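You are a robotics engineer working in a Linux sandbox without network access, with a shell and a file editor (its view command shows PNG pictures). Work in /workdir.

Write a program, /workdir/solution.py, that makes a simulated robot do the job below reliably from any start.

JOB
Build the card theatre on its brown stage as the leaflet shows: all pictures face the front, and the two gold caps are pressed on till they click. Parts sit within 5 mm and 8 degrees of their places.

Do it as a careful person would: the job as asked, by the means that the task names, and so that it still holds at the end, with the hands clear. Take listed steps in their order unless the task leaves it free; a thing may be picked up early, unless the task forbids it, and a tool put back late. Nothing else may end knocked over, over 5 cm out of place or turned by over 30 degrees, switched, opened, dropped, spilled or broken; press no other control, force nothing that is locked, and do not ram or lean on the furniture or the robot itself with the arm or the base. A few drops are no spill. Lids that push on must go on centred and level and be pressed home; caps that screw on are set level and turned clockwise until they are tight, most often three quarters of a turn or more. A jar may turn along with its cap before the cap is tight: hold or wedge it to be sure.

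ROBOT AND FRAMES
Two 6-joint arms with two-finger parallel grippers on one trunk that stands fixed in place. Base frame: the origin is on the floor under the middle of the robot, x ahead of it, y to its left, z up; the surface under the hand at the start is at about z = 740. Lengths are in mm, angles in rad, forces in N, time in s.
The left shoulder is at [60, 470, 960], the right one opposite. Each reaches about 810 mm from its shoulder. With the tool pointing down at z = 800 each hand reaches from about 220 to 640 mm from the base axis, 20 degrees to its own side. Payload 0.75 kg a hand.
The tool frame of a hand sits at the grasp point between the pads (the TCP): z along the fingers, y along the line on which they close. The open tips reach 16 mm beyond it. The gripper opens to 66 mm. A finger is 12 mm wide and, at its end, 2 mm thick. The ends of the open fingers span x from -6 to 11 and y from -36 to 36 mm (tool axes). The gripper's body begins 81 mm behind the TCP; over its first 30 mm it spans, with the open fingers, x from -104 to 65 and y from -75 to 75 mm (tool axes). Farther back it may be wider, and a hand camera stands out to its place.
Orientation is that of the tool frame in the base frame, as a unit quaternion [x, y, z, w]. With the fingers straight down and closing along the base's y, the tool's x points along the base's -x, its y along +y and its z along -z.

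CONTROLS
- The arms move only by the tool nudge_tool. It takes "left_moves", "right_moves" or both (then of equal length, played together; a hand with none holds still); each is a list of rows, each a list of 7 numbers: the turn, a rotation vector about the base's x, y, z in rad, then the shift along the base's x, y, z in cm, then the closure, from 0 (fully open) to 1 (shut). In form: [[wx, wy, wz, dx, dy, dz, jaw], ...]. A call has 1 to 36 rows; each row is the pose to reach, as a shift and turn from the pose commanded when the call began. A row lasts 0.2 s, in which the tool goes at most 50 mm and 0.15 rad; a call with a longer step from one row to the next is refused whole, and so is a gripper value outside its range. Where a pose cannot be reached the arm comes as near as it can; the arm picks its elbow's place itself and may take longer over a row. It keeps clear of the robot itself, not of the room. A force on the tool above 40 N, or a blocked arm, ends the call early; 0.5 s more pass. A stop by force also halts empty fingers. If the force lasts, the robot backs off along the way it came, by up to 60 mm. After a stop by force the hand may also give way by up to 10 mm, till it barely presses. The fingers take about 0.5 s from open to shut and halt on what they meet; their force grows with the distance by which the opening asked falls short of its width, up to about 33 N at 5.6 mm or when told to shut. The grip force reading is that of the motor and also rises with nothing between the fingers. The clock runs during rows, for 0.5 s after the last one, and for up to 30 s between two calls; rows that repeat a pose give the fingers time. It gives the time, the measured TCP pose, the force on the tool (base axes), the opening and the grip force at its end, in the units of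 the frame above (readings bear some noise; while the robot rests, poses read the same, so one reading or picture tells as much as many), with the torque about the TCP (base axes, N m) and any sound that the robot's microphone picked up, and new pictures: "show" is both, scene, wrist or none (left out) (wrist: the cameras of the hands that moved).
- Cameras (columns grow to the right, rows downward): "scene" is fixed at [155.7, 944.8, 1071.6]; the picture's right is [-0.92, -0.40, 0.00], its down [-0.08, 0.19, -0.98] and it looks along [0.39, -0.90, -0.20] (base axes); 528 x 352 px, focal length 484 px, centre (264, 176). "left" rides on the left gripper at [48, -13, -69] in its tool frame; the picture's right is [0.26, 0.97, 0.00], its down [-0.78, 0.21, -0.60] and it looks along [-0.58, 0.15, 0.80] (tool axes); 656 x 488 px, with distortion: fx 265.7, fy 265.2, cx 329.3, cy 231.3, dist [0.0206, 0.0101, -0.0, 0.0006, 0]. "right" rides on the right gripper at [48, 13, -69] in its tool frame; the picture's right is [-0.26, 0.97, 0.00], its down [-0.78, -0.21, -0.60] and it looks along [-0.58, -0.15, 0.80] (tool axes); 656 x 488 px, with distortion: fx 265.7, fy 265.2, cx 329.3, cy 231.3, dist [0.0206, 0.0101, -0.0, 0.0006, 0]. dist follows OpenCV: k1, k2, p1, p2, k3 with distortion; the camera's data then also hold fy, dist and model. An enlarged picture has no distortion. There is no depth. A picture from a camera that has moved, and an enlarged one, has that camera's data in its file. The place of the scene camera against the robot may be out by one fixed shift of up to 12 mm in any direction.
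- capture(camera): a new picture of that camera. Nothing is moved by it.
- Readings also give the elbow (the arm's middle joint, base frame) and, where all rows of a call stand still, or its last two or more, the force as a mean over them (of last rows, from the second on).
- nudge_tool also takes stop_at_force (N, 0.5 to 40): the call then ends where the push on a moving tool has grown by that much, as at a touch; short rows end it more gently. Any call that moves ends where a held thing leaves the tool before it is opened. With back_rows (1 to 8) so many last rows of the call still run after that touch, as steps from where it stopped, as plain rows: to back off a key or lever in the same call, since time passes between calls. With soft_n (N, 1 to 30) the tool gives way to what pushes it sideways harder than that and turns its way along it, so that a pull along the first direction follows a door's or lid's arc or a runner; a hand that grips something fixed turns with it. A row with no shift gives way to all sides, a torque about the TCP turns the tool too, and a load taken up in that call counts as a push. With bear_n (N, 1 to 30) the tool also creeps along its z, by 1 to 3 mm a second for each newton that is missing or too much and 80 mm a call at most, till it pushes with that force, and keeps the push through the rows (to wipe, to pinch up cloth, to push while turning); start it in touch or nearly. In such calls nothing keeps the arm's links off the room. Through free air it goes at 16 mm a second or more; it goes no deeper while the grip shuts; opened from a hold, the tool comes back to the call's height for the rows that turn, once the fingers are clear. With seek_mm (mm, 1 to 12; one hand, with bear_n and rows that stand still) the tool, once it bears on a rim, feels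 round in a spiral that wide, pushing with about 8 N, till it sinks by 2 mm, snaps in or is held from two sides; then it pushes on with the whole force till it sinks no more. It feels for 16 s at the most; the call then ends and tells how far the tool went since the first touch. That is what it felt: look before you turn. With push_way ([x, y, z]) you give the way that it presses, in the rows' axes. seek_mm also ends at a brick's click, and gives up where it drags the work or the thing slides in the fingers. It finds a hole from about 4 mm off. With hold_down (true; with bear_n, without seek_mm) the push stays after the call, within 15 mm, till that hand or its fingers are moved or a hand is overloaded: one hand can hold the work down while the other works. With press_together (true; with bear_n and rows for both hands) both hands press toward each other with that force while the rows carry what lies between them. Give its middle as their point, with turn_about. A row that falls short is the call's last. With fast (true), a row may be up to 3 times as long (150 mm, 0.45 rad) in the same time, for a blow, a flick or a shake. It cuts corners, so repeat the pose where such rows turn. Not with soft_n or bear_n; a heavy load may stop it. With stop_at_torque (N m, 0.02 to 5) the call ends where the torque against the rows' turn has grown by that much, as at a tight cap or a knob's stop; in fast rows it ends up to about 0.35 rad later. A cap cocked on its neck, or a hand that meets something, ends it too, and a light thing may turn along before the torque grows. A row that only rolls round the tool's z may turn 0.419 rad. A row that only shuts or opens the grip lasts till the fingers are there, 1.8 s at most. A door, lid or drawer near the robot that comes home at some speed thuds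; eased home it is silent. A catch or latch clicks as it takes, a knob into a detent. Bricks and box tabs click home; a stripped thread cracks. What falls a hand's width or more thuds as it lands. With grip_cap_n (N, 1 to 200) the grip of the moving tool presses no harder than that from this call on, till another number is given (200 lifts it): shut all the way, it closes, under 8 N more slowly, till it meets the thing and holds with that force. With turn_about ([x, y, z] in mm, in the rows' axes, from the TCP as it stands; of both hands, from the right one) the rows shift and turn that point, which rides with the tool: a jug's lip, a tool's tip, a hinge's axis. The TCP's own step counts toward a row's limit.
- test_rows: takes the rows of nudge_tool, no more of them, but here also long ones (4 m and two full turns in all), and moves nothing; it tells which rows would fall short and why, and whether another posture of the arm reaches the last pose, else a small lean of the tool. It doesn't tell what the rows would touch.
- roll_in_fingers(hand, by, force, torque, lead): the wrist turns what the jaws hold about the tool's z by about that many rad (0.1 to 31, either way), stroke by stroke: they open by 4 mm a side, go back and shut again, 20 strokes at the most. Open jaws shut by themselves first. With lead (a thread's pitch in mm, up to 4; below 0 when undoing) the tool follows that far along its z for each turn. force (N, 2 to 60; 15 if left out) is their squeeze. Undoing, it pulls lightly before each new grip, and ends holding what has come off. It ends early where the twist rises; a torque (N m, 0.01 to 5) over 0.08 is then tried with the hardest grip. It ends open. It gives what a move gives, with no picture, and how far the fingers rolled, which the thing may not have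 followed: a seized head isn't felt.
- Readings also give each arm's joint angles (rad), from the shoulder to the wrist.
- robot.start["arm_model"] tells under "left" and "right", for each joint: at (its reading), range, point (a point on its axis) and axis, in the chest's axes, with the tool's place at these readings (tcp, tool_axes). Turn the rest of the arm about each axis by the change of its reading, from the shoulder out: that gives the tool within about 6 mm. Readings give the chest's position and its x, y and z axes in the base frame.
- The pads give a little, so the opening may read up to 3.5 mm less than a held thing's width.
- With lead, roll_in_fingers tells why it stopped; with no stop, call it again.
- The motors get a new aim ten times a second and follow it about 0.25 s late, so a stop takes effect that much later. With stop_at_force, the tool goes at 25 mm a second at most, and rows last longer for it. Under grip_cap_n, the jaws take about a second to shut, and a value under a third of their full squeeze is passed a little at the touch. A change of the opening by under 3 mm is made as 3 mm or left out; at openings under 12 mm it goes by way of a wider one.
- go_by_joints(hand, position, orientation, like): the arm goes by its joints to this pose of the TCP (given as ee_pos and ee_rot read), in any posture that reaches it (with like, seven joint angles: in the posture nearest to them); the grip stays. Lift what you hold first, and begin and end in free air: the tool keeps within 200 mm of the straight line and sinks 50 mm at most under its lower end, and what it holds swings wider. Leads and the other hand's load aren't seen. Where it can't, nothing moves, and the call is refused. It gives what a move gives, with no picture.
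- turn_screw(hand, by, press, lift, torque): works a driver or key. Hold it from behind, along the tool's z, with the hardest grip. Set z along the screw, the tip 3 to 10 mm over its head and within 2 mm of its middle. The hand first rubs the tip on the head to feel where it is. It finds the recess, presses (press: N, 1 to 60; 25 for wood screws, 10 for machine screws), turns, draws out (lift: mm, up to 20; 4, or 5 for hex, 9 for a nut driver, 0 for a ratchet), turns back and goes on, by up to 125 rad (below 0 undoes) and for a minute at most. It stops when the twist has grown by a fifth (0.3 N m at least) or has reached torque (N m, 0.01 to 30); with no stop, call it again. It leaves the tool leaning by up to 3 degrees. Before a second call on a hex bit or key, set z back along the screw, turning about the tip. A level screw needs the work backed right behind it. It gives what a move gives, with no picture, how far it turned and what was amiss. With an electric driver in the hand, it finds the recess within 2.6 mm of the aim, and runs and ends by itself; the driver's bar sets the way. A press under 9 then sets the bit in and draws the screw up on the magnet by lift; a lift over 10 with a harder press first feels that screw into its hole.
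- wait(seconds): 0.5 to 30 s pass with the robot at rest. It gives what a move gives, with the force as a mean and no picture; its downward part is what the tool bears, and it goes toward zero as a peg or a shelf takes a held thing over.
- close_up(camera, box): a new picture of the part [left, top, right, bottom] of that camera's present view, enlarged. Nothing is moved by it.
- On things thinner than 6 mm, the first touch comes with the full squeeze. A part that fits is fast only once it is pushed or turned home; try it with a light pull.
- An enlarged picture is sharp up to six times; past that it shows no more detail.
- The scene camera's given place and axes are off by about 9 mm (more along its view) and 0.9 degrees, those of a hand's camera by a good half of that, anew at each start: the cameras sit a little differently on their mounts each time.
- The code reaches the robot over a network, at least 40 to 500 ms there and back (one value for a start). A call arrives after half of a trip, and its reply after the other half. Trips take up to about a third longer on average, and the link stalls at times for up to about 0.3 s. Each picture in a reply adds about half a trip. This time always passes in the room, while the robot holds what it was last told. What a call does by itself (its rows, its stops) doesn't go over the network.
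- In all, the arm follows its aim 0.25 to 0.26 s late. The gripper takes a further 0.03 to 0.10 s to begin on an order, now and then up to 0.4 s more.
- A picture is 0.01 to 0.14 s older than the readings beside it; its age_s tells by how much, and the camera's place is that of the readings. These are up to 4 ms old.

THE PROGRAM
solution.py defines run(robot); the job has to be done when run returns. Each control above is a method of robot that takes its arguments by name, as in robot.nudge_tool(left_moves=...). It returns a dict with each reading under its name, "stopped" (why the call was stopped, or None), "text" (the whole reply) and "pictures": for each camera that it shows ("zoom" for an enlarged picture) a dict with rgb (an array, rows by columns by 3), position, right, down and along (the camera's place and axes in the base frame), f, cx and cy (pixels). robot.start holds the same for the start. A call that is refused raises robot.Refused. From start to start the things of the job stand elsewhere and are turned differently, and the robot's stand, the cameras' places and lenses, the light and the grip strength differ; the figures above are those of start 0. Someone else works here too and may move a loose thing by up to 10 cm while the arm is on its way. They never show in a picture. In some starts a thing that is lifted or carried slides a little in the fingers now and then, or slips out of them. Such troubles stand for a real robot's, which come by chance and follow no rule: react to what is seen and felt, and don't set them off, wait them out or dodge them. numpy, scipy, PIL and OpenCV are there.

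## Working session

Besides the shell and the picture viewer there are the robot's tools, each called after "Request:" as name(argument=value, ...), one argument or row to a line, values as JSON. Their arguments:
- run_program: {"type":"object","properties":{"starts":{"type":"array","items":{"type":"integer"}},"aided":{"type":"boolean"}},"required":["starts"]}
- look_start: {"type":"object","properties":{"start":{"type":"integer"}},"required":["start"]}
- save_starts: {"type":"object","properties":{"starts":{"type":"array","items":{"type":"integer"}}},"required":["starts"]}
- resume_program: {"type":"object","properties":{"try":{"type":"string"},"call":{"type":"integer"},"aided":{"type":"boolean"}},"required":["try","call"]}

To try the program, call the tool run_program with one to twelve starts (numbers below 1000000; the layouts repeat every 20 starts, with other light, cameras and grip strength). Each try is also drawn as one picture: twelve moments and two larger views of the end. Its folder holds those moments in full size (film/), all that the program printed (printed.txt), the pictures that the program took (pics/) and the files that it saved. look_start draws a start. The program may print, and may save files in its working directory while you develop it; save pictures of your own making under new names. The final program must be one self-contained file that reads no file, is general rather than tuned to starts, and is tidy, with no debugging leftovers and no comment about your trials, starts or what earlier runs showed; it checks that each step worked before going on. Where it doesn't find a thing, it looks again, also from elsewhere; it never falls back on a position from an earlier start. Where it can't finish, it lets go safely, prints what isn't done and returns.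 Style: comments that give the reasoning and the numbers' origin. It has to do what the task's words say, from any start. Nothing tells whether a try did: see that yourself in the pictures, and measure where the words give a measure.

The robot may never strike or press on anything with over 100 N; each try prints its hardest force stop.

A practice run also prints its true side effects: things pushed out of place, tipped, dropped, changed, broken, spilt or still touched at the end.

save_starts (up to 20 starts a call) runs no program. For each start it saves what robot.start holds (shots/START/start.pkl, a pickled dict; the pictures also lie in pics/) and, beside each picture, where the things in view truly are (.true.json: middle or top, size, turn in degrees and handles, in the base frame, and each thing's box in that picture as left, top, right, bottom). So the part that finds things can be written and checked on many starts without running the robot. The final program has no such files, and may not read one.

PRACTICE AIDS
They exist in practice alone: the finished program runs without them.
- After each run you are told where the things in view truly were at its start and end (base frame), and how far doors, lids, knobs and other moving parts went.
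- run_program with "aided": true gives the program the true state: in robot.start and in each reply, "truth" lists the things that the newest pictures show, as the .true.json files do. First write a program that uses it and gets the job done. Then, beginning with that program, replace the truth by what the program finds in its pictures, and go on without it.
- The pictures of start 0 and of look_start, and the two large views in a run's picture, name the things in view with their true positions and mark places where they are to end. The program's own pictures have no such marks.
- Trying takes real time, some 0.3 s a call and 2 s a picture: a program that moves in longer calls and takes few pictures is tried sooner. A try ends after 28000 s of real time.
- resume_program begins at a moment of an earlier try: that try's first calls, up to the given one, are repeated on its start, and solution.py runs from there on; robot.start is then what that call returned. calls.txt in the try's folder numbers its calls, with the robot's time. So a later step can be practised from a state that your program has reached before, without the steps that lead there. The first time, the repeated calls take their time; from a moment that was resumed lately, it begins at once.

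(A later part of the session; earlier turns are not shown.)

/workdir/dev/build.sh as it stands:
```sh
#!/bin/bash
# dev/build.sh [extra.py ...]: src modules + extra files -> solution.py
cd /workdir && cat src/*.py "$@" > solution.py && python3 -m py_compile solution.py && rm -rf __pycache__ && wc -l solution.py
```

Request:
run_program(
  starts=[29],
)

```text
start 29: the program ran to its end; ended at 63 s after 47 calls; force stops 0; side effects: none; picture: runs/018_start29/film.png
truly, at the start (base frame, mm): blue waves card middle [290.0, 252.0, 775.0], turned -90.0 degrees; teal waves card middle [290.0, -277.0, 779.0], turned -90.0 degrees; duck figure middle [290.0, 139.0, 790.0], turned -90.0 degrees; frog figure middle [290.0, -357.0, 787.0], turned -90.0 degrees; boat figure middle [290.0, -417.0, 797.0], turned -90.0 degrees; reeds card middle [345.0, 147.0, 800.0], turned -90.0 degrees; reeds card middle [345.0, -277.0, 800.0], turned -90.0 degrees; blossom tree middle [343.0, 247.0, 808.0], turned -90.0 degrees; autumn tree middle [343.0, -377.0, 808.0], turned -90.0 degrees; backdrop middle [508.0, 207.0, 827.0], turned -90.0 degrees; curtain arch middle [513.0, -337.0, 827.0], turned -90.0 degrees; roof rail middle [400.0, 207.0, 773.0], turned -90.0 degrees; roof rail middle [400.0, -337.0, 773.0], turned -90.0 degrees; purple bunting card middle [455.0, 207.0, 779.0], turned -90.0 degrees; cream bunting card middle [455.0, -337.0, 779.0], turned -90.0 degrees; footlight cap middle [275.0, -149.0, 765.0], turned -90.0 degrees
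truly, at the end (base frame, mm): blue waves card middle [290.0, 252.0, 775.0], turned -90.0 degrees; teal waves card middle [290.0, -277.0, 779.0], turned -90.0 degrees; duck figure middle [290.0, 139.0, 790.0], turned -90.0 degrees; frog figure middle [290.0, -357.0, 787.0], turned -90.0 degrees; boat figure middle [290.0, -417.0, 797.0], turned -90.0 degrees; reeds card middle [345.0, 147.0, 800.0], turned -90.0 degrees; reeds card middle [345.0, -277.0, 800.0], turned -90.0 degrees; blossom tree middle [343.0, 247.0, 808.0], turned -90.0 degrees; autumn tree middle [343.0, -377.0, 808.0], turned -90.0 degrees; backdrop middle [508.0, 207.0, 827.0], turned -90.0 degrees; curtain arch middle [513.0, -337.0, 827.0], turned -90.0 degrees; roof rail middle [400.0, 207.0, 773.0], turned -90.0 degrees; roof rail middle [400.0, -337.0, 773.0], turned -90.0 degrees; purple bunting card middle [455.0, 207.0, 779.0], turned -90.0 degrees; cream bunting card middle [455.0, -337.0, 779.0], turned -90.0 degrees; footlight cap middle [270.0, -38.0, 765.0], turned -38.0 degrees
 -211.9    4. ] [-0.   0.2 -0. ]
    rack right reeds FOUND 0.35 143 0.87 [ -55.  -211.7    4.1] [-0.1  0.5  0. ]
    rack cream bunting no 0.30 106 0.72 [  54.9 -272.1    4.1] [-0.1 -0.7  0.1]
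    loc l OK f266 n1 304 0.85 [-0.3 -0.4  0.1 -0.  -0.2 -0.1] 
    rack blue waves no 0.12 20 0.29 [-110.  300.    4.] [ 0.   0.8 -0.1]
    rack teal waves no 0.11 37 0.58 [-110.   305.2    4. ] [-0.   3.3  0.1]
    rack cream bunting no 0.11 0 0.00 [-110.  304.    4.] [0. 0. 0.]
    loc r OK f266 n13 240 0.60 [ 1.3  1.  -0.8 -0.2 -0.1  0.1] 2
    rack blue waves no 0.07 17 0.33 [-110.  -230.5    4. ] [ 0.   0.3 -0.1]
    rack teal waves no 0.07 22 0.61 [-110.1 -211.7    4. ] [-0.   3.9  0. ]
    rack cream bunting no 0.25 116 0.69 [  54.9 -271.7    4. ] [ 0.  -1.1  0. ]
    loc l OK f266 n1 611 0.85 [-0.9 -0.2 -2.2  0.1 -0.2 -0. ] 
    rack blue waves no 0.25 96 0.98 [-110.1  316.8    4. ] [-0.   0.2 -0.1]
    rack teal waves no 0.25 40 0.48 [-110.   328.8    4. ] [ 0.  -2.4 -0. ]
    rack cream bunting no 0.14 48 0.30 [-109.8  309.1    4.1] [-0.  -0.1  0.1]
    loc l OK f266 n1 470 0.78 [-0.4 -0.2  0.7 -0.1 -0.2  0. ] 
    rack blue waves no 0.11 19 0.30 [-110.   278.9    4. ] [ 0.  -0.2 -0. ]
    rack teal waves no 0.12 38 0.57 [-110.   286.2    4. ] [ 0.   3.1 -0. ]
    rack cream bunting no 0.08 0 0.00 [-110.   293.5    4. ] [0. 0. 0.]
    loc r OK f266 n1 537 0.77 [ 0.  -0.   0.7 -0.2  0.   0.1] 
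    rack blue waves no 0.05 22 0.25 [  55.  -243.1    3.9] [-0.  -2.6  0. ]
    rack teal waves no 0.03 4 0.05 [  55. -198.    4.] [ 0.   1.3 -0. ]
    rack cream bunting no 0.22 135 0.81 [  55.1 -272.     4. ] [-0.1 -0.3  0.1]
['right cap', 'left cap', 'blue waves', 'teal waves', 'cream bunting'] [394.9 -64.9 750.2] 9.653666144999999
    loc l OK f266 n1 1215 0.91 [ 2.7 -0.2  0.2 -0.2  0.2  0. ] 
[array([-129.9,   27.6,   -0. ]), array([-124.8,  -83.1,    0. ])] [(array([ 2.9, 26.5, 18.8]), 16, 0.5517241379310345), (array([-129.9,   27.6,   -0. ]), 34, 0.85), (array([-124.8,  -83.1,    0. ]), 21, 0.9545454545454546), (array([ 59.5, -49.1,  18.8]), 14, 0.5185185185185185)]
    loc r OK f266 n1 1134 0.85 [ 0.8 -0.1  0.7  0.2 -0.  -0.1] 
[array([-129.7,   27.1,   -0. ]), array([-124.9,  -83.5,   -0. ])] [(array([-129.7,   27.1,   -0. ]), 37, 1.0), (array([-124.9,  -83.5,   -0. ]), 35, 0.9722222222222222), (array([ 3.3, 19.1, 18.8]), 12, 0.41379310344827586), (array([ 58.2, -60.9,  18.8]), 11, 0.36666666666666664), (array([  3.1, -31.7,  18.8]), 8, 0.27586206896551724)]
```

```bash
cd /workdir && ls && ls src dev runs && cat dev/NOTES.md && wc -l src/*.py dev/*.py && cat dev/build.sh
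```

```text
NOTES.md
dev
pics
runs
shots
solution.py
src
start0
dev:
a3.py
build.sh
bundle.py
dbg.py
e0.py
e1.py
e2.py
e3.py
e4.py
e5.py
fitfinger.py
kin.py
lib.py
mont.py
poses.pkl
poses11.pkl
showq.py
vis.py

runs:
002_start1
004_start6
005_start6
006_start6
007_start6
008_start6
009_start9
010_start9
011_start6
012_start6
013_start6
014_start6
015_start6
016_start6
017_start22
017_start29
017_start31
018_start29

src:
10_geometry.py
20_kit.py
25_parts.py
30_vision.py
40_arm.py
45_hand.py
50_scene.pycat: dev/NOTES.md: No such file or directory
```

```bash
cd /workdir && cat src/10_geometry.py src/20_kit.py
```

```text
import cv2
import numpy as np
from scipy import ndimage
from scipy.spatial.distance import cdist
from scipy.spatial.transform import Rotation

DEG = np.pi / 180
EX, EY, EZ = np.eye(3)


# ----------------------------------------------------------------------------------------------
# Rigid motions: 4 x 4 matrices, lengths in mm
# ----------------------------------------------------------------------------------------------

def unit(v):
    v = np.asarray(v, float)
    return v / np.maximum(np.linalg.norm(v, axis=-1, keepdims=True), 1e-12)


def rot(vector):
    return cv2.Rodrigues(np.asarray(vector, float))[0]


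def rotvec(matrix):
    return Rotation.from_matrix(matrix).as_rotvec()


def pose(position=(0, 0, 0), rotation=None):
    T = np.eye(4)
    T[:3, 3] = position
    if rotation is not None:
        T[:3, :3] = rotation
    return T


def inv(T):
    return pose(-T[:3, :3].T @ T[:3, 3], T[:3, :3].T)


def apply(T, points):
    return np.asarray(points, float) @ T[:3, :3].T + T[:3, 3]


def moved(T, step):
    """T shifted by step[:3] and turned about its own origin by step[3:], both in outer axes."""
    return pose(T[:3, 3] + step[:3], rot(step[3:]) @ T[:3, :3])


def step_between(A, B):
    """The step for which moved(A, step) is B."""
    return np.r_[B[:3, 3] - A[:3, 3], rotvec(B[:3, :3] @ A[:3, :3].T)]


def shifted(T, shift):
    return pose(T[:3, 3] + shift, T[:3, :3])


def turn_about(point, vector):
    R = rot(vector)
    return pose(point - R @ point, R)


def firmness_about(T, frame, mm, degrees):
    """The inverse covariance of a step of T that shifts along and turns about a frame's axes by about so much."""
    R, J = frame[:3, :3], np.zeros((6, 6))
    J[:3, :3], J[3:, 3:], J[:3, 3:] = R, R, np.cross(R.T, T[:3, 3] - frame[:3, 3]).T
    return np.linalg.inv(J @ np.diag(np.r_[mm, np.multiply(degrees, DEG)] ** 2) @ J.T)


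# ----------------------------------------------------------------------------------------------
# The arm's kinematics. The lengths are those of robot.start["arm_model"] with all joints at zero.
# ----------------------------------------------------------------------------------------------

UPPER_ARM = np.array([59.56, 0, 300.0])
UPPER_LENGTH = np.linalg.norm(UPPER_ARM)
STRAIGHT_ELBOW = np.arctan2(UPPER_ARM[0], UPPER_ARM[2])
FOREARM = 300.0
WRIST_TO_TCP = 199.74
FINGERS_DOWN = np.diag([-1.0, 1, -1])


def rot_y(a):
    c, s = np.cos(a), np.sin(a)
    return np.array([[c, 0, s], [0, 1, 0], [-s, 0, c]])


def rot_z(a):
    c, s = np.cos(a), np.sin(a)
    return np.array([[c, -s, 0], [s, c, 0], [0, 0, 1]])


def arm_points(shoulder, q):
    """Elbow, wrist and tool pose for six joint angles."""
    R = rot_z(q[0]) @ rot_y(q[1])
    elbow = shoulder + R @ UPPER_ARM
    R = R @ rot_y(q[2])
    wrist = elbow + FOREARM * R[:, 2]
    R = R @ rot_z(q[3]) @ rot_y(q[4]) @ rot_z(q[5])
    return elbow, wrist, pose(wrist + WRIST_TO_TCP * R[:, 2], R)


def forward(shoulder, q):
    return arm_points(shoulder, q)[2]


def inverse(shoulder, T):
    """Joint angles with the elbow up; beyond the arm's reach, those of the straight arm."""
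    w = T[:3, 3] - WRIST_TO_TCP * T[:3, 2] - shoulder
    bend = np.arccos(np.clip((w @ w - UPPER_LENGTH ** 2 - FOREARM ** 2) / (2 * UPPER_LENGTH * FOREARM), -1, 1))
    upper = np.arctan2(np.hypot(w[0], w[1]), w[2]) - np.arctan2(FOREARM * np.sin(bend),
                                                                UPPER_LENGTH + FOREARM * np.cos(bend))
    waist = np.arctan2(w[1], w[0])
    M = (rot_z(waist) @ rot_y(upper + bend)).T @ T[:3, :3]
    return np.array([waist, upper - STRAIGHT_ELBOW, bend + STRAIGHT_ELBOW, np.arctan2(M[1, 2], M[0, 2]),
                     np.arccos(np.clip(M[2, 2], -1, 1)), np.arctan2(M[2, 1], -M[2, 0])])


# ----------------------------------------------------------------------------------------------
# The kit. Its frame has the origin in the middle of the mat's top, x toward the stage's back, y to
# the left and z up. All sizes are measured in pictures against the mat's 50 mm grid.
# ----------------------------------------------------------------------------------------------

MAT, GRID, PINE, WALNUT, SHADE = (135, 145, 152), (235, 238, 235), (245, 220, 160), (160, 115, 75), (45, 30, 20)
BOARD_DEPTH, BOARD_THICKNESS = 330.0, 16.0
MAT_HEIGHT = 740 + BOARD_THICKNESS
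STAGE_TOP, APRON_TOP, RACK_TOP = 18.8, 10.0, 18.0
STAGE_ROWS = -33.0 + 21 * np.arange(7)
GRID_X, GRID_Y = -0.2 + 49.62 * np.arange(-3, 4), 49.85 * np.arange(-7.5, 8)
RACK_ROWS = -110.0 + 55 * np.arange(5)
# Solid blocks as (x from, x to, y from, y to, top): stage, apron, two racks and the stage's four cleats.
STAGE = (-45, 104.4, -109.4, 109.4, STAGE_TOP)
APRON = (-75, -45, -110, 110, APRON_TOP)
RACKS = [(-124, 124, 157, 387, RACK_TOP), (-124, 124, -387, -157, RACK_TOP)]
CLEATS = [(-83, -76, -17, 17, 9), (106, 113, -17, 17, 9), (-2, 32, 111, 118, 9), (-2, 32, -118, -111, 9)]
BLOCKS = [STAGE, APRON] + RACKS + CLEATS
PEG = (-60.0, 35.0, 18.0)
# A slot is flanked by two stripes of colour: row, middle, length, colour.
MARKS = [(0, 80, 30, (245, 80, 70)), (0, -80, 30, (245, 80, 70)), (1, 0, 100, (105, 175, 250)),
         (2, -30, 16, (200, 240, 110)), (2, 22, 20, (255, 230, 100)), (3, 58, 34, (120, 220, 90)),
         (3, -58, 34, (120, 220, 90)), (4, 0, 80, (80, 235, 215)), (5, -58, 22, (255, 165, 90)),
         (5, -8, 28, (250, 250, 250)), (5, 50, 22, (255, 180, 225)), (6, 0, 160, (220, 240, 252))]
STRIPE = (2.7, 6.5)
SEAM = 2.15


class Edges:
    """Points on edges that a camera can find.

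    point, along: where the edge is and its direction; inward: toward the side that has the colour
    inner; outer: the other side's colour (NaN if it can be anything); width: 0 for a step, else the
    width of a line of the colour inner; face, hidden: normals of faces that have to look toward and away
    from the camera for the edge to appear so (0 for none).
    """
    FIELDS = ("point", "along", "inward", "inner", "outer", "width", "face", "hidden")

    def __init__(self, parts):
        for i, name in enumerate(self.FIELDS):
            setattr(self, name, np.concatenate([part[i] for part in parts]))

    @staticmethod
    def line(a, b, inward, inner, outer=None, width=0.0, face=(0, 0, 0), hidden=(0, 0, 0), spacing=2.5, trim=0.7):
        a, b = np.asarray(a, float), np.asarray(b, float)
        length = np.linalg.norm(b - a)
        n = max(1, int((length - 2 * trim) / spacing))
        at = trim + (length - 2 * trim) * (np.arange(n) + 0.5) / n
        outer = [np.nan] * 3 if outer is None else outer
        rest = [np.tile(np.asarray(v, float), (n, 1)) for v in (unit(b - a), inward, inner, outer, face, hidden)]
        return [a + at[:, None] * unit(b - a), *rest[:4], np.full(n, width), *rest[4:]]

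    def pick(self, which):
        return Edges([[getattr(self, name)[which] for name in self.FIELDS]])


def kit_edges():
    line, parts = Edges.line, []
    for x in GRID_X:
        parts.append(line((x, -385, 0), (x, 385, 0), EX, GRID, MAT, 1.0, spacing=4))
    for y in GRID_Y:
        parts.append(line((-155, y, 0), (155, y, 0), EY, GRID, MAT, 1.0))
    for row, y, length, colour in MARKS:
        x, y0, y1, z = STAGE_ROWS[row], y - length / 2, y + length / 2, STAGE_TOP
        for s in (-1, 1):
            near, far = x + s * STRIPE[0], x + s * STRIPE[1]
            parts.append(line((far, y0, z), (far, y1, z), -s * EX, colour, WALNUT))
            parts.append(line((near, y0, z), (near, y1, z), s * EX, colour, SHADE, spacing=5))
            parts.append(line((near, y0, z), (far, y0, z), EY, colour, WALNUT, spacing=0.8, trim=1.0))
            parts.append(line((near, y1, z), (far, y1, z), -EY, colour, WALNUT, spacing=0.8, trim=1.0))
    for row, x in enumerate(STAGE_ROWS):
        ends = [-110] + sorted(y + s * (n / 2 + 3) for r, y, n, _ in MARKS if r == row for s in (-1, 1)) + [110]
        for y0, y1 in zip(ends[::2], ends[1::2]):
            for s in (-SEAM, SEAM):
                parts.append(line((x + s, y0, STAGE_TOP), (x + s, y1, STAGE_TOP), EX, SHADE, WALNUT, 0.6, spacing=6))
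    for block in [STAGE, APRON] + RACKS:
        x0, x1, y0, y1, z = block
        wood = PINE if block in RACKS else WALNUT
        for a, b, out in (((x0, y0), (x0, y1), -EX), ((x1, y0), (x1, y1), EX),
                          ((x0, y0), (x1, y0), -EY), ((x0, y1), (x1, y1), EY)):
            if a[0] == b[0] == STAGE[0]:
                continue
            parts.append(line((*a, z), (*b, z), -out, wood, MAT, hidden=out))
            parts.append(line((*a, z), (*b, z), -out, wood, np.multiply(wood, 0.6), face=out))
    for x0, x1, y0, y1, z in RACKS:
        for x in RACK_ROWS:
            for s in (-SEAM, SEAM):
                parts.append(line((x + s, y0, z), (x + s, y1, z), EX, (190, 150, 80), PINE, 0.6, spacing=5))
    return Edges(parts)


def kit_colours():
    """Points on the kit's upper faces with their colours, for finding it roughly."""
    points, colours = [], []
    for x in np.arange(-152, 160, 16.0):
        for y in np.arange(-216, 220, 16.0):
            under = [b for b in BLOCKS if b[0] < x < b[1] and b[2] < y < b[3]]
            if not any(abs(x - STAGE_ROWS[r]) < 8 and abs(y - m) < n / 2 + 2 for r, m, n, _ in MARKS):
                points.append((x, y, under[0][4] if under else 0))
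                colours.append(MAT if not under else WALNUT if under[0] in (STAGE, APRON) else PINE)
    for row, middle, length, colour in MARKS:
        for y in np.linspace(3 - length / 2, length / 2 - 3, int(length / 8) + 1):
            for s in (-1, 1):
                points.append((STAGE_ROWS[row] + s * np.mean(STRIPE), middle + y, STAGE_TOP))
                colours.append(0.7 * np.array(colour) + 0.3 * np.array(WALNUT))
    return np.array(points), np.array(colours, float)


KIT_EDGES = kit_edges()
KIT_POINTS, KIT_COLOURS = kit_colours()

# The finger, measured from its outline at three openings: its end lies 16 mm beyond the TCP, spans x from
# -1.4 to 8.6 mm and is 1.6 mm thick; the slopes are per mm behind the end. The pads meet at their ends.
OPENING, FINGER_END = 66.0, 16.0
PINCH = np.array([3.6, 0, FINGER_END])
PAD_SLOPE = 0.0914


def finger_corner(side, gap, near, outside, back):
    """A corner of one finger's cross-section, so far back from its end, in the tool frame."""
    x = 8.57 + 0.214 * back if near else -1.4 - 0.3415 * back
    y = gap / 2 + (1.62 + 0.405 * back if outside else PAD_SLOPE * back)
    return np.array([x, side * y, FINGER_END - back])


def finger_edges(gap):
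    parts, dark, light = [], (30, 30, 30), (190, 180, 160)
    for s in (-1, 1):
        middle = np.mean([finger_corner(s, gap, n, o, b) for n in (0, 1) for o in (0, 1) for b in (0, 12)], 0)
        for a, b in (((1, 1, 3), (1, 1, 38)), ((0, 0, 2), (0, 0, 38)), ((0, 0, 0), (1, 0, 0))):
            a, b = finger_corner(s, gap, *a), finger_corner(s, gap, *b)
            inward = middle - a - unit(b - a) * ((middle - a) @ unit(b - a))
            parts.append(Edges.line(a, b, unit(inward), dark, light, spacing=1.0))
    return Edges(parts)
```

```bash
cd /workdir && cat src/25_parts.py
```

```text
# ----------------------------------------------------------------------------------------------
# The parts. A card's frame has the origin in the middle of its lower edge and the kit's axes when
# the card stands upright with its picture to the front. Outlines are (to the right, up) in mm.
# ----------------------------------------------------------------------------------------------

def oval(u, v, half_width, half_height=None, corners=16, phase=0.0):
    a = 2 * np.pi * (np.arange(corners) + phase) / corners
    return np.c_[u + half_width * np.cos(a), v + (half_height or half_width) * np.sin(a)]


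def mirrored(*right_half, u=0.0):
    """The outline whose right half is given from the bottom up."""
    half = np.array(right_half, float)
    return np.r_[half, (half * [-1, 1])[half[:, 0] > 0][::-1]] + [u, 0]


def notch(u, top):
    """A V-mouthed notch in a top edge, from right to left."""
    return [(u + 4.5, top), (u + 1.4, top - 4), (u + 1.4, top - NOTCH_DEPTH), (u - 1.4, top - NOTCH_DEPTH),
            (u - 1.4, top - 4), (u - 4.5, top)]


class Part:
    """pose: where it was last seen, in the kit's frame; goal: its place; seat: the middle of the edge that it
    rests on there; entry: how far that edge sinks in."""
    pose = None
    seat = np.zeros(3)
    built = False

    def __init__(self, name, goal, entry):
        self.name, self.goal, self.entry = name, goal, entry

    def above_goal(self, height, lean=0.0):
        """Its pose with the seat that high above the mouth of its place, leaning toward its picture's side."""
        return self.goal @ pose(EZ * (self.entry + height)) @ turn_about(self.seat, -lean * EY)


class Card(Part):
    """A 2 mm card, given as coloured polygons (counter-clockwise) that are painted in their order."""
    PIXELS_PER_MM = 4
    thickness = 2.0

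    def __init__(self, name, goal, entry, shapes, seat=0.0):
        super().__init__(name, goal, entry)
        self.seat = seat * EZ
        shapes = [(colour, np.asarray(outline, float)) for colour, outline in shapes]
        corners = np.concatenate([outline for _, outline in shapes])
        self.low, self.high = corners.min(0) - 30, corners.max(0) + 30
        self.middle = np.array([0, 0, corners[:, 1].max() / 2])
        self.foot = np.abs(corners[corners[:, 1] < 8, 0]).max()
        layers = np.zeros(self._cell(self.high)[::-1] + 1, np.uint8)
        for i, (_, outline) in enumerate(shapes):
            cv2.fillPoly(layers, [self._cell(outline).astype(np.int32)], i + 1)
        self.field = (ndimage.distance_transform_edt(layers == 0) - ndimage.distance_transform_edt(layers))
        self.field /= self.PIXELS_PER_MM
        colours = np.array([[np.nan] * 3] + [colour for colour, _ in shapes])
        lines = []
        for colour, outline in shapes:
            outline = np.c_[-np.ones(len(outline)), -outline[:, 0], outline[:, 1]]
            for a, b in zip(outline, np.roll(outline, -1, 0)):
                lines.append(Edges.line(a, b, unit(np.cross(b - a, EX)), colour, spacing=1.5))
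        edges = Edges(lines)
        inner, edges.outer = (colours[self._look_up(layers, edges.point + s * edges.inward)] for s in (0.55, -0.55))
        self.front = edges.pick((inner == edges.inner).all(1) & (inner != edges.outer).any(1))
        self.rim = self.front.pick(np.isnan(self.front.outer[:, 0]))
        self.points = self.rim.point[np.unique(self.rim.point // 6, axis=0, return_index=True)[1]] * [0, 1, 1]
        self.radius = np.linalg.norm(self.points - self.middle, axis=1).max()

    def _cell(self, flat):
        return np.round((np.clip(flat, self.low, self.high) - self.low) * self.PIXELS_PER_MM).astype(int)

    def _look_up(self, table, points):
        cell = self._cell(points[..., 1:] * [-1, 1])
        return table[cell[..., 1], cell[..., 0]]

    def outside(self, points):
        """How far outside the outline points lie, seen from the front; below 0 inside."""
        flat = points[..., 1:] * [-1, 1]
        return self._look_up(self.field, points) + np.linalg.norm(flat - np.clip(flat, self.low, self.high), axis=-1)

    def distance(self, points):
        return np.hypot(np.maximum(self.outside(points), 0), np.maximum(np.abs(points[..., 0]) - 1, 0))

    def hides(self, eye, points):
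        hidden = np.zeros(len(points), bool)
        for x in (-2, 0, 2):
            share = (x - points[:, 0]) / (eye[0] - points[:, 0] + 1e-9)
            hidden |= (share > 0) & (share < 1) & (self.outside(points + share[:, None] * (eye - points)) < 1.5)
        return hidden

    def edges(self, eye):
        return self.front.pick(unit(eye - self.front.point)[:, 0] < -0.04)

    def grips(self, sign):
        """Tool poses in the card's frame that pinch it flat, with the camera on the lower side."""
        depths = np.arange(-150.0, 150)
        for tilt in np.arange(0, 81, 8) * DEG:
            R = rot(-sign * tilt * EX) @ rot_z(-sign * 90 * DEG) @ FINGERS_DOWN
            for aside in np.arange(-120, 121, 2 if self.radius < 60 else 6):
                line = self.middle + aside * R[:, 0] + depths[:, None] * R[:, 2]
                depth = depths - depths[np.argmax(self.outside(line) < 0)]
                # The finger's 10 mm wide end, and the 7 mm behind it that the pads press, lie all on card.
                pad = [self.outside(line + x * R[:, 0] + z * R[:, 2]) for x in (-5, 0, 5) for z in (0, -3.5, -7)]
                good = (np.max(pad, 0) < -1) & (depth >= 10) & (depth <= 24)
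                if good.any():
                    yield pose(line[good.argmax()] - R @ PINCH, R)


class Cap(Part):
    """A domed cap; its frame has the origin in the middle of its open end."""
    GOLD = (190, 140, 40)
    # Radius and height along its side.
    PROFILE = np.array([(9, 0), (9, 4), (9, 8), (9, 11), (7.6, 14.5), (5, 17), (0, 18)], float)
    middle, radius, foot, thickness = np.array([0, 0, 9.0]), 13.0, 4.0, 18.0
    points = np.r_[np.c_[oval(0, 0, 9), np.zeros(16)], [(0, 0, 18)]]

    def distance(self, points):
        return np.hypot(np.maximum(np.hypot(points[..., 0], points[..., 1]) - 9, 0),
                        np.maximum(np.abs(points[..., 2] - 9) - 9, 0))

    def hides(self, eye, points):
        way = unit(eye - points)
        along = np.maximum(((self.middle - points) * way).sum(1), 0)
        return np.linalg.norm(points + along[:, None] * way - self.middle, axis=1) < self.radius

    def edges(self, eye):
        """Its outline as seen from the eye: the convex hull of rings round it."""
        rings = np.concatenate([np.c_[oval(0, 0, r, corners=48), np.full(48, z)] for r, z in self.PROFILE])
        sight = unit(self.middle - eye)
        across = np.linalg.svd(sight[None])[2][1:]
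        flat = (rings - eye) @ across.T / ((rings - eye) @ sight)[:, None]
        hull = rings[cv2.convexHull(1000 * flat.astype(np.float32), returnPoints=False).ravel()]
        lines = []
        for a, b in zip(hull, np.roll(hull, -1, 0)):
            inward = np.cross(b - a, unit(a - eye))
            if np.linalg.norm(inward) > 0.3:
                lines.append(Edges.line(a, b, unit(inward) * np.sign(inward @ (self.middle - a)), self.GOLD,
                                        spacing=1.0, trim=0))
        return Edges(lines)

    def grips(self, sign):
        for tilt in np.arange(0, 49, 4) * DEG:
            R = rot_y(-tilt) @ FINGERS_DOWN
            yield pose(8.5 * EZ - R @ (PINCH - 4 * EZ), R)


SLOT_DEPTH, NOTCH_DEPTH, WALL_HEIGHT, RAIL_HEIGHT, EAR_HEIGHT, RAIL_Y = 14.0, 9.0, 135.0, 27.0, 24.0, 78.0


def waves(colour, count, top):
    middles = 20 * np.arange(count)[::-1] - 10 * (count - 1)
    crest = ((10, -6), (6, -1.5), (0, 0), (-6, -1.5))
    outline = [(-10 * count, 0), (10 * count, 0)] + [(u + du, top + dv) for u in middles for du, dv in crest]
    foam = [mirrored((0, top - 5), (4, top - 5.6), (7.7, top - 8), (7.7, top - 6.3), (4, top - 3.7), (0, top - 3), u=u)
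            for u in middles]
    return [(colour, outline + [(-10 * count, top - 6)])] + [((225, 235, 230), f) for f in foam]


def duck():
    yellow = (240, 180, 10)
    return [(yellow, [(-10, 0), (10, 0), (10, 29.3), (15.8, 34.6), (15.8, 41), (13.2, 43.8), (15.7, 44.7), (19.1, 49),
                      (19.1, 54.5), (15.7, 59), (10.6, 60.6), (5.6, 59), (2.4, 54.5), (2.4, 48.3), (0, 48.7),
                      (-10, 46.8), (-13.6, 43.7), (-22, 50), (-16, 38), (-16, 34.6), (-10, 29.3)]),
            ((245, 120, 35), [(19.1, 48.5), (26.5, 49.8), (19.1, 54)]), ((205, 140, 20), oval(-2, 38, 9, 5))]


def frog():
    green = (70, 135, 50)
    return ([(green, mirrored((8, 0), (8, 28.4), (14.2, 34.5), (14.2, 42), (9, 47.5), (0, 50.2))),
             ((175, 200, 120), oval(0, 34, 7, 5))]
            + [(colour, oval(u, 50.2, r, corners=n, phase=0.5)) for u in (-7, 7)
               for colour, r, n in ((green, 5, 8), ((215, 215, 200), 3.6, 16), ((35, 32, 25), 1.8, 12))])


def boat():
    return [((210, 208, 192), mirrored((14, 0), (14, 49.5), (0, 74))),
            ((190, 50, 40), mirrored((14, 36), (24, 49.5)))]


def reeds():
    stalks = ((-11, 68.7), (0, 60.7), (11, 53))
    return ([((75, 140, 55), [(-17, 0), (17, 0), (17, 50), (15, 59), (11, 63.5), (7, 59), (5.5, 50), (4, 67), (0, 71.3),
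                              (-4, 67), (-5.5, 53), (-7, 75), (-11, 79.3), (-15, 75), (-17, 52)])]
            + [((50, 80, 35), mirrored((0.7, 4), (0.7, v), u=u)) for u, v in stalks]
            + [((125, 80, 45), oval(u, v, 3, 8)) for u, v in stalks])


def tree(crown, dots):
    return ([((135, 85, 48), mirrored((11, 0), (11, 60))), (crown, oval(0, 74, 22, corners=12, phase=0.5)),
             (crown, mirrored((0, 51), (6, 51.8), (11, 53.8), (11, 60)))]
            + [(dots, oval(u, v, 2.9)) for u, v in oval(0, 74, 13, corners=6, phase=0.287)])


def backdrop():
    top = [(100, WALL_HEIGHT)] + notch(RAIL_Y, WALL_HEIGHT)
    return [((185, 220, 238), mirrored((100, 40), *top)),
            ((120, 185, 70), [(-100, 40), (100, 40), (100, 55), (80, 59.6), (60, 61), (40, 59.6), (22, 56), (11, 52),
                              (0, 58.7), (-25, 66.8), (-50, 69.4), (-75, 66.8), (-100, 58.7)]),
            ((60, 135, 190), mirrored((80, 0), (80, 15), (100, 15), (100, 40)))]


def arch():
    return ([((225, 55, 45), mirrored((0, 100), (40, 100), (65, 70), (65, 0), (95, 0), (95, 15), (100, 15),
                                      (100, WALL_HEIGHT), *notch(RAIL_Y, WALL_HEIGHT))),
             ((250, 200, 70), mirrored((100, 108), (100, 111)))]
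            + [((250, 200, 70), oval(u, 120, 3)) for u in range(-60, 61, 15)])


def rail():
    return [((135, 85, 48), mirrored((78, 0), (78, RAIL_HEIGHT), *notch(21, RAIL_HEIGHT)))]


def bunting(colour, flags):
    return ([(colour, mirrored((75, 0), (75, EAR_HEIGHT), (90, EAR_HEIGHT), (90, 38)))]
            + [(flags, mirrored((0, 4), (7, 22), u=u)) for u in range(-63, 64, 18)])


def leaflet():
    """The parts in the order of the leaflet's steps, with their places."""
    floor = STAGE_TOP - SLOT_DEPTH
    rails = floor + WALL_HEIGHT - NOTCH_DEPTH

    def slotted(name, row, y, shapes):
        return Card(name, pose((STAGE_ROWS[row], y, floor)), SLOT_DEPTH, shapes)

    def hung(name, row, shapes):
        goal = pose((STAGE_ROWS[row], 0, rails + RAIL_HEIGHT - NOTCH_DEPTH - EAR_HEIGHT))
        return Card(name, goal, NOTCH_DEPTH, shapes, EAR_HEIGHT)

    def roof(name, s):
        return Card(name, pose((STAGE_ROWS[3], s * RAIL_Y, rails), rot_z(s * 90 * DEG)), NOTCH_DEPTH, rail())

    return [Cap("right cap", pose((PEG[0], -PEG[1], APRON_TOP)), PEG[2] - APRON_TOP),
            Cap("left cap", pose((PEG[0], PEG[1], APRON_TOP)), PEG[2] - APRON_TOP),
            slotted("blue waves", 1, 0, waves((50, 110, 190), 5, 30)),
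            slotted("teal waves", 4, 0, waves((50, 160, 140), 4, 38)),
            slotted("boat", 5, -8, boat()), slotted("frog", 2, -30, frog()), slotted("duck", 2, 22, duck()),
            slotted("left reeds", 3, 58, reeds()), slotted("right reeds", 3, -58, reeds()),
            slotted("autumn tree", 5, -58, tree((245, 125, 40), (220, 55, 45))),
            slotted("blossom tree", 5, 50, tree((245, 160, 185), (250, 250, 245))),
            slotted("backdrop", 6, 0, backdrop()), slotted("arch", 0, 0, arch()),
            roof("right rail", -1), roof("left rail", 1),
            hung("purple bunting", 4, bunting((140, 80, 155), (235, 170, 30))),
            hung("cream bunting", 2, bunting((235, 220, 165), (205, 50, 40)))]
```

```bash
cd /workdir && cat src/30_vision.py
```

```text
# ----------------------------------------------------------------------------------------------
# Pictures: fitting known shapes to edges
# ----------------------------------------------------------------------------------------------

class View:
    """One picture with its lens. `place` is the camera's pose in the kit's frame, once that is known."""

    def __init__(self, picture):
        self.rgb = picture["rgb"].astype(np.float32)
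        self.f = np.array([picture["f"], picture.get("fy", picture["f"])])
        self.centre = np.array([picture["cx"], picture["cy"]]) - 0.5
        self.dist = np.array(picture.get("dist", np.zeros(5)), float)
        self.size = np.array(self.rgb.shape[1::-1])
        self.place = np.eye(4)
        self.blind = np.zeros(self.rgb.shape[:2], np.uint8)

    def project(self, points):
        """Pixels of points given in the camera's frame."""
        z = np.maximum(points[..., 2], 1e-3)
        x, y = np.clip(points[..., 0] / z, -9, 9), np.clip(points[..., 1] / z, -9, 9)
        k1, k2, p1, p2, k3 = self.dist
        r2 = np.minimum(x * x + y * y, 3)
        g = 1 + r2 * (k1 + r2 * (k2 + r2 * k3))
        bent = np.stack([x * g + 2 * p1 * x * y + p2 * (r2 + 2 * x * x),
                         y * g + p1 * (r2 + 2 * y * y) + 2 * p2 * x * y], -1)
        return bent * self.f + self.centre

    def pixels(self, points):
        return self.project(apply(inv(self.place), points))

    def rays(self, pixels):
        flat = ((np.asarray(pixels, float) - self.centre) / self.f).reshape(-1, 1, 2)
        flat = cv2.undistortPoints(flat, np.eye(3), self.dist).reshape(-1, 2)
        return unit(np.c_[flat, np.ones(len(flat))]) @ self.place[:3, :3].T

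    def shows(self, pixels, margin=4):
        inside = ((pixels > margin) & (pixels < self.size - 1 - margin)).all(-1)
        at = np.clip(pixels, 0, self.size - 1).astype(int)
        return inside & (self.blind[at[..., 1], at[..., 0]] == 0)

    def sample(self, pixels, image=None):
        pixels = pixels.astype(np.float32)
        return cv2.remap(self.rgb if image is None else image, pixels[..., 0], pixels[..., 1], cv2.INTER_LINEAR,
                         borderMode=cv2.BORDER_REPLICATE)

    def mask_fingers(self, mount, gap):
        """Mark the hand's own fingers, from 3 mm outside their outline, as a part that shows nothing."""
        for s in (-1, 1):
            corners = [finger_corner(s, gap, n, o, b) for n in (0, 1) for o in (0, 1) for b in range(0, 77, 4)]
            corners = np.array(corners + [(32, s * (gap / 2 + y), -48) for y in (6, 24)])
            corners[:, 1] = s * np.minimum(s * corners[:, 1], gap / 2 + 25)
            hull = cv2.convexHull(np.clip(self.project(apply(inv(mount), corners)), -5000, 5000).astype(np.int32))
            cv2.fillConvexPoly(self.blind, hull, 1)
        self.blind = cv2.dilate(self.blind, np.ones((2 * int(self.f[0] / 65) + 1,) * 2, np.uint8))


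def behind_blocks(eye, points, blocks=BLOCKS):
    """Which points of the kit's frame the kit's own blocks hide from the eye."""
    hidden = np.zeros(len(points), bool)
    way = eye - points
    way[np.abs(way) < 1e-9] = 1e-9
    for x0, x1, y0, y1, top in blocks:
        a, b = (np.array([x0, y0, -1]) - points) / way, (np.array([x1, y1, top - 0.3]) - points) / way
        hidden |= np.maximum(np.minimum(a, b).max(1), 0) < np.maximum(a, b).min(1)
    return hidden


class Search:
    """The edges of one body in one view: for each point, how edge-like the picture is across it."""
    PITCH = 0.5

    def __init__(self, view, edges, to_camera, reach):
        self.view = view
        eye = inv(to_camera)[:3, 3]
        sight = unit(eye - edges.point)
        cam = apply(to_camera, edges.point)
        at = view.project(cam)
        keep = (cam[:, 2] > 20) & view.shows(at)
        keep &= ((sight * edges.face).sum(1) >= 0.04 * np.abs(edges.face).max(1))
        keep &= ((sight * edges.hidden).sum(1) <= 0)
        edges, cam, at = edges.pick(keep), cam[keep], at[keep]
        R = to_camera[:3, :3]
        along = view.project(cam + 0.1 * edges.along @ R.T) - at
        inward = view.project(cam + 0.1 * edges.inward @ R.T) - at
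        normal = unit(along)[:, ::-1] * [1, -1]
        scale = (normal * inward).sum(1) / 0.1
        normal *= -np.sign(scale)[:, None]
        # Points that crowd within 3 px tell the same; lines much under a pixel wide flicker.
        key = np.c_[at // 3, np.round(normal * 1.4)].astype(int)
        keep = np.zeros(len(at), bool)
        keep[np.unique(key, axis=0, return_index=True)[1]] = True
        keep &= (edges.width == 0) | (edges.width * np.abs(scale) > 0.55)
        self.edges, self.at, self.normal, scale = edges.pick(keep), at[keep], normal[keep], np.abs(scale[keep])
        self.count = len(self.at)
        self.offsets, self.strength = np.zeros((self.count, 3)), np.zeros((self.count, 3))
        if self.count:
            self._find_peaks(reach, self.edges.width * scale)

    def _find_peaks(self, reach, widths):
        e, pad = self.edges, 14
        steps = np.arange(-int(reach / self.PITCH) - pad, int(reach / self.PITCH) + pad + 1) * self.PITCH
        line = self.at[:, None] + steps[None, :, None] * self.normal[:, None]
        tangent = (self.normal[:, ::-1] * [1, -1])[:, None]
        colours = sum(self.view.sample(line + k * tangent) for k in (-1, 0, 1)) / 3
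        slope = ndimage.gaussian_filter1d(colours, 1.6, axis=1, order=1) * 5
        size = np.linalg.norm(slope, axis=2)
        contrast = unit(np.nan_to_num(e.outer - e.inner))[:, None]
        score = size * np.clip(2.5 * (slope * contrast).sum(2) / (size + 1e-6) - 0.75, 0, 1)
        # Against an unknown background only the hue on the inner side can be tested.
        free = np.isnan(e.outer[:, 0])
        off_hue = np.linalg.norm(unit(colours + 25) - unit(e.inner + 25)[:, None], axis=2)
        inside, outside = np.roll(off_hue, 4, 1), np.roll(off_hue, -4, 1)
        score[free] = size[free]
        trust = np.where(free[:, None], np.exp(-(inside / 0.25) ** 2) * np.clip(1 + 15 * (outside - inside), 0.1, 1), 1)
        bright = ndimage.gaussian_filter1d(-(colours * contrast).sum(2), 1.6, axis=1)
        for lo, hi, k in ((0, 2, 4), (2, 4, 7), (4, 99, 12)):
            some = (widths > lo) & (widths <= hi)
            b = ndimage.gaussian_filter1d(bright[some], k / 5, axis=1)
            left, right = b - np.roll(b, k, 1), b - np.roll(b, -k, 1)
            score[some] = left + right
            trust[some] = np.clip(4 * np.minimum(left, right) / (np.abs(left + right) + 1e-6) - 0.6, 0, 1)
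        peak = (score > np.roll(score, 1, 1)) & (score >= np.roll(score, -1, 1)) & self.view.shows(line, 1)
        peak[:, :pad] = peak[:, -pad:] = False
        merit = np.where(peak, score * trust, 0)
        best = np.argsort(-merit, axis=1)[:, :3].clip(1, len(steps) - 2)
        before, top, after = (np.take_along_axis(score, best + k, 1) for k in (-1, 0, 1))
        fine = np.clip(0.5 * (before - after) / np.minimum(before - 2 * top + after, -1e-6), -1, 1)
        self.offsets = steps[best] + self.PITCH * fine
        # Grain and wood pattern reach a contrast of about 10 grey levels.
        merit = np.maximum(np.take_along_axis(merit, best, 1) - 10, 0)
        self.strength = merit / (merit + 20) * np.sqrt(merit / (merit[:, :1] + 1e-6))

    def misfit(self, to_camera, spread):
        """For each point: the distance in px to its likeliest edge, and how far to trust that."""
        now = ((self.view.project(apply(to_camera, self.edges.point)) - self.at) * self.normal).sum(1)
        gaps = self.offsets - now[:, None]
        weights = self.strength / (1 + (gaps / (2 * spread)) ** 2) ** 2
        best = weights.argmax(1)[:, None]
        return np.take_along_axis(gaps, best, 1)[:, 0], np.take_along_axis(weights, best, 1)[:, 0]

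    def slopes(self, camera, body):
        """How each point's offset changes with a step of the body, as moved() takes it."""
        points = apply(body, self.edges.point)
        cam = apply(inv(camera), points)
        at = self.view.project(cam)
        g = np.stack([((self.view.project(cam + 0.01 * camera[k, :3]) - at) * self.normal).sum(1) / 0.01
                      for k in range(3)], 1)
        return np.c_[g, np.cross(points - body[:3, 3], g)]


class Fit:
    """A body's pose fitted to its edges in some views.

    sights: (view, the camera's pose, edges); guess and firmness: the pose expected and the inverse of its
    covariance; reaches: how far to search in each round, in px of a picture that isn't enlarged.
    """

    def __init__(self, sights, guess, firmness, reaches, start=None):
        self.pose = guess if start is None else start
        for reach in reaches:
            searches = [(Search(view, edges, inv(camera) @ self.pose, reach * max(1, view.f[0] / 400)), camera)
                        for view, camera, edges in sights]
            searches = [(s, camera) for s, camera in searches if s.count]
            for spread in np.geomspace(reach / 2, max(reach / 8, 0.35), 5):
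                self.firmness, pull = firmness.copy(), firmness @ step_between(self.pose, guess)
                for s, camera in searches:
                    px = spread * max(1, s.view.f[0] / 500)
                    gap, weight = s.misfit(inv(camera) @ self.pose, px)
                    # Neighbouring points share their errors, so four of them count as one.
                    J, weight = s.slopes(camera, self.pose), weight / (4 * px ** 2)
                    self.firmness += J.T @ (J * weight[:, None])
                    pull += J.T @ (weight * gap)
                self.pose = moved(self.pose, np.linalg.solve(self.firmness, pull))
        self.searches, self.expected, self.found = searches, 0, 0
        for s, camera in searches:
            px = max(1, s.view.f[0] / 500)
            gap, weight = s.misfit(inv(camera) @ self.pose, px)
            s.hit = (np.abs(gap) < 0.9 * px) & (weight > 0.1)
            self.expected += s.count
            self.found += int(s.hit.sum())
        self.share = self.found / max(self.expected, 1)


def colour_features(rgb):
    log = np.log(rgb + 20)
    return np.stack([log[..., 0] - log[..., 1], log[..., 1] - log[..., 2], 0.3 * log.mean(-1)], -1).astype(np.float32)


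def likeness(view, features, kits):
    """How well the kit's colours match the picture, for each of many poses of it in the camera's frame."""
    wanted, out = colour_features(KIT_COLOURS), []
    for some in np.array_split(kits, len(kits) // 500 + 1):
        cam = np.einsum("nij,pj->npi", some[:, :3, :3], KIT_POINTS, optimize=True) + some[:, None, :3, 3]
        at = view.project(cam)
        seen = (view.shows(at, 0) & (cam[..., 2] > 20))[..., None]
        count = seen.sum(1, keepdims=True) + 1e-6
        a, b = view.sample(at, features) * seen, wanted * seen
        a, b = (a - a.sum(1, keepdims=True) / count) * seen, (b - b.sum(1, keepdims=True) / count) * seen
        match = (a * b).sum((1, 2)) / np.sqrt((a * a).sum((1, 2)) * (b * b).sum((1, 2)) + 1e-6)
        out.append(match * (count.ravel() / len(KIT_POINTS)) ** 0.3)
    return np.concatenate(out)


def match_colours(view, kit, spread, rng):
    """Improve a rough pose of the kit in the camera's frame by random search; spread is in the kit's axes."""
    mean, root = np.zeros(6), np.diag(spread)
    px_per_mm = view.f[0] / np.linalg.norm(kit[:3, 3])
    for blur in (9, 9, 6, 6, 4, 4, 3, 3, 2, 2, 1.5, 1.5, 1.5, 1.5):
        features = colour_features(cv2.GaussianBlur(view.rgb, (0, 0), blur * px_per_mm))
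        steps = mean + rng.standard_normal((400, 6)) @ root.T
        score = likeness(view, features, np.array([kit @ moved(np.eye(4), s) for s in steps]))
        best = steps[np.argsort(0.002 * ((steps / spread) ** 2).sum(1) - score)[:40]]
        root = np.linalg.cholesky((best - mean).T @ (best - mean) / len(best) + np.diag(spread * 0.02) ** 2)
        mean = best.mean(0)
    return kit @ moved(np.eye(4), mean)


def find_mount(picture, gap, mount):
    """The camera's true pose in the tool's frame, from the outline of the black fingers in its picture."""
    view = View(picture)
    view.rgb = np.repeat(2 * np.clip(view.rgb.max(2, keepdims=True), 0, 110), 3, axis=2)
    firmness = np.diag(1 / np.array([6, 6, 6, 0.5 * DEG, 0.5 * DEG, 0.5 * DEG]) ** 2)
    edges = finger_edges(gap)
    fits = [Fit([(view, np.eye(4), edges)], inv(mount), firmness, (40, 16, 6, 3), shifted(inv(mount), shift))
            for shift in np.r_[np.zeros((1, 3)), 7 * np.eye(3), -7 * np.eye(3)]]
    fit = Fit([(View(picture), np.eye(4), edges)], inv(mount), firmness, (3, 2), max(fits, key=lambda f: f.found).pose)
    return inv(fit.pose), fit.share


def evidence(view, edges, poses, hidden, blur):
    """For each of many poses of a body: how much of its edges the picture shows within about `blur` mm."""
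    edges = edges.pick(slice(None, None, len(edges.point) // 120 + 1))
    reach = np.median(np.linalg.norm(poses[:, :3, 3] - view.place[:3, 3], axis=1))
    image = cv2.GaussianBlur(view.rgb, (0, 0), max(0.4 * blur * view.f[0] / reach, 0.5))
    to_camera = inv(view.place) @ poses
    at = [view.project((edges.point + s * edges.inward) @ to_camera[:, :3, :3].transpose(0, 2, 1)
                       + to_camera[:, None, :3, 3]) for s in (blur, -blur)]
    inner, outer = (view.sample(a, image) for a in at)
    seen = view.shows(at[0]) & ~hidden(edges.point)
    hue = np.exp(-(np.linalg.norm(unit(inner + 25) - unit(edges.inner + 25), axis=2) / 0.16) ** 2)
    way = (unit(outer - inner) * unit(np.nan_to_num(edges.outer - edges.inner))).sum(2)
    way = np.where(np.isnan(edges.outer[:, 0]), 1, np.clip(2 * way - 0.5, 0, 1))
    score = hue * way * np.tanh(np.linalg.norm(outer - inner, axis=2) / 45) ** 2
    return (score * seen).sum(1) / np.maximum(seen.sum(1), 0.5 * len(edges.point))
```

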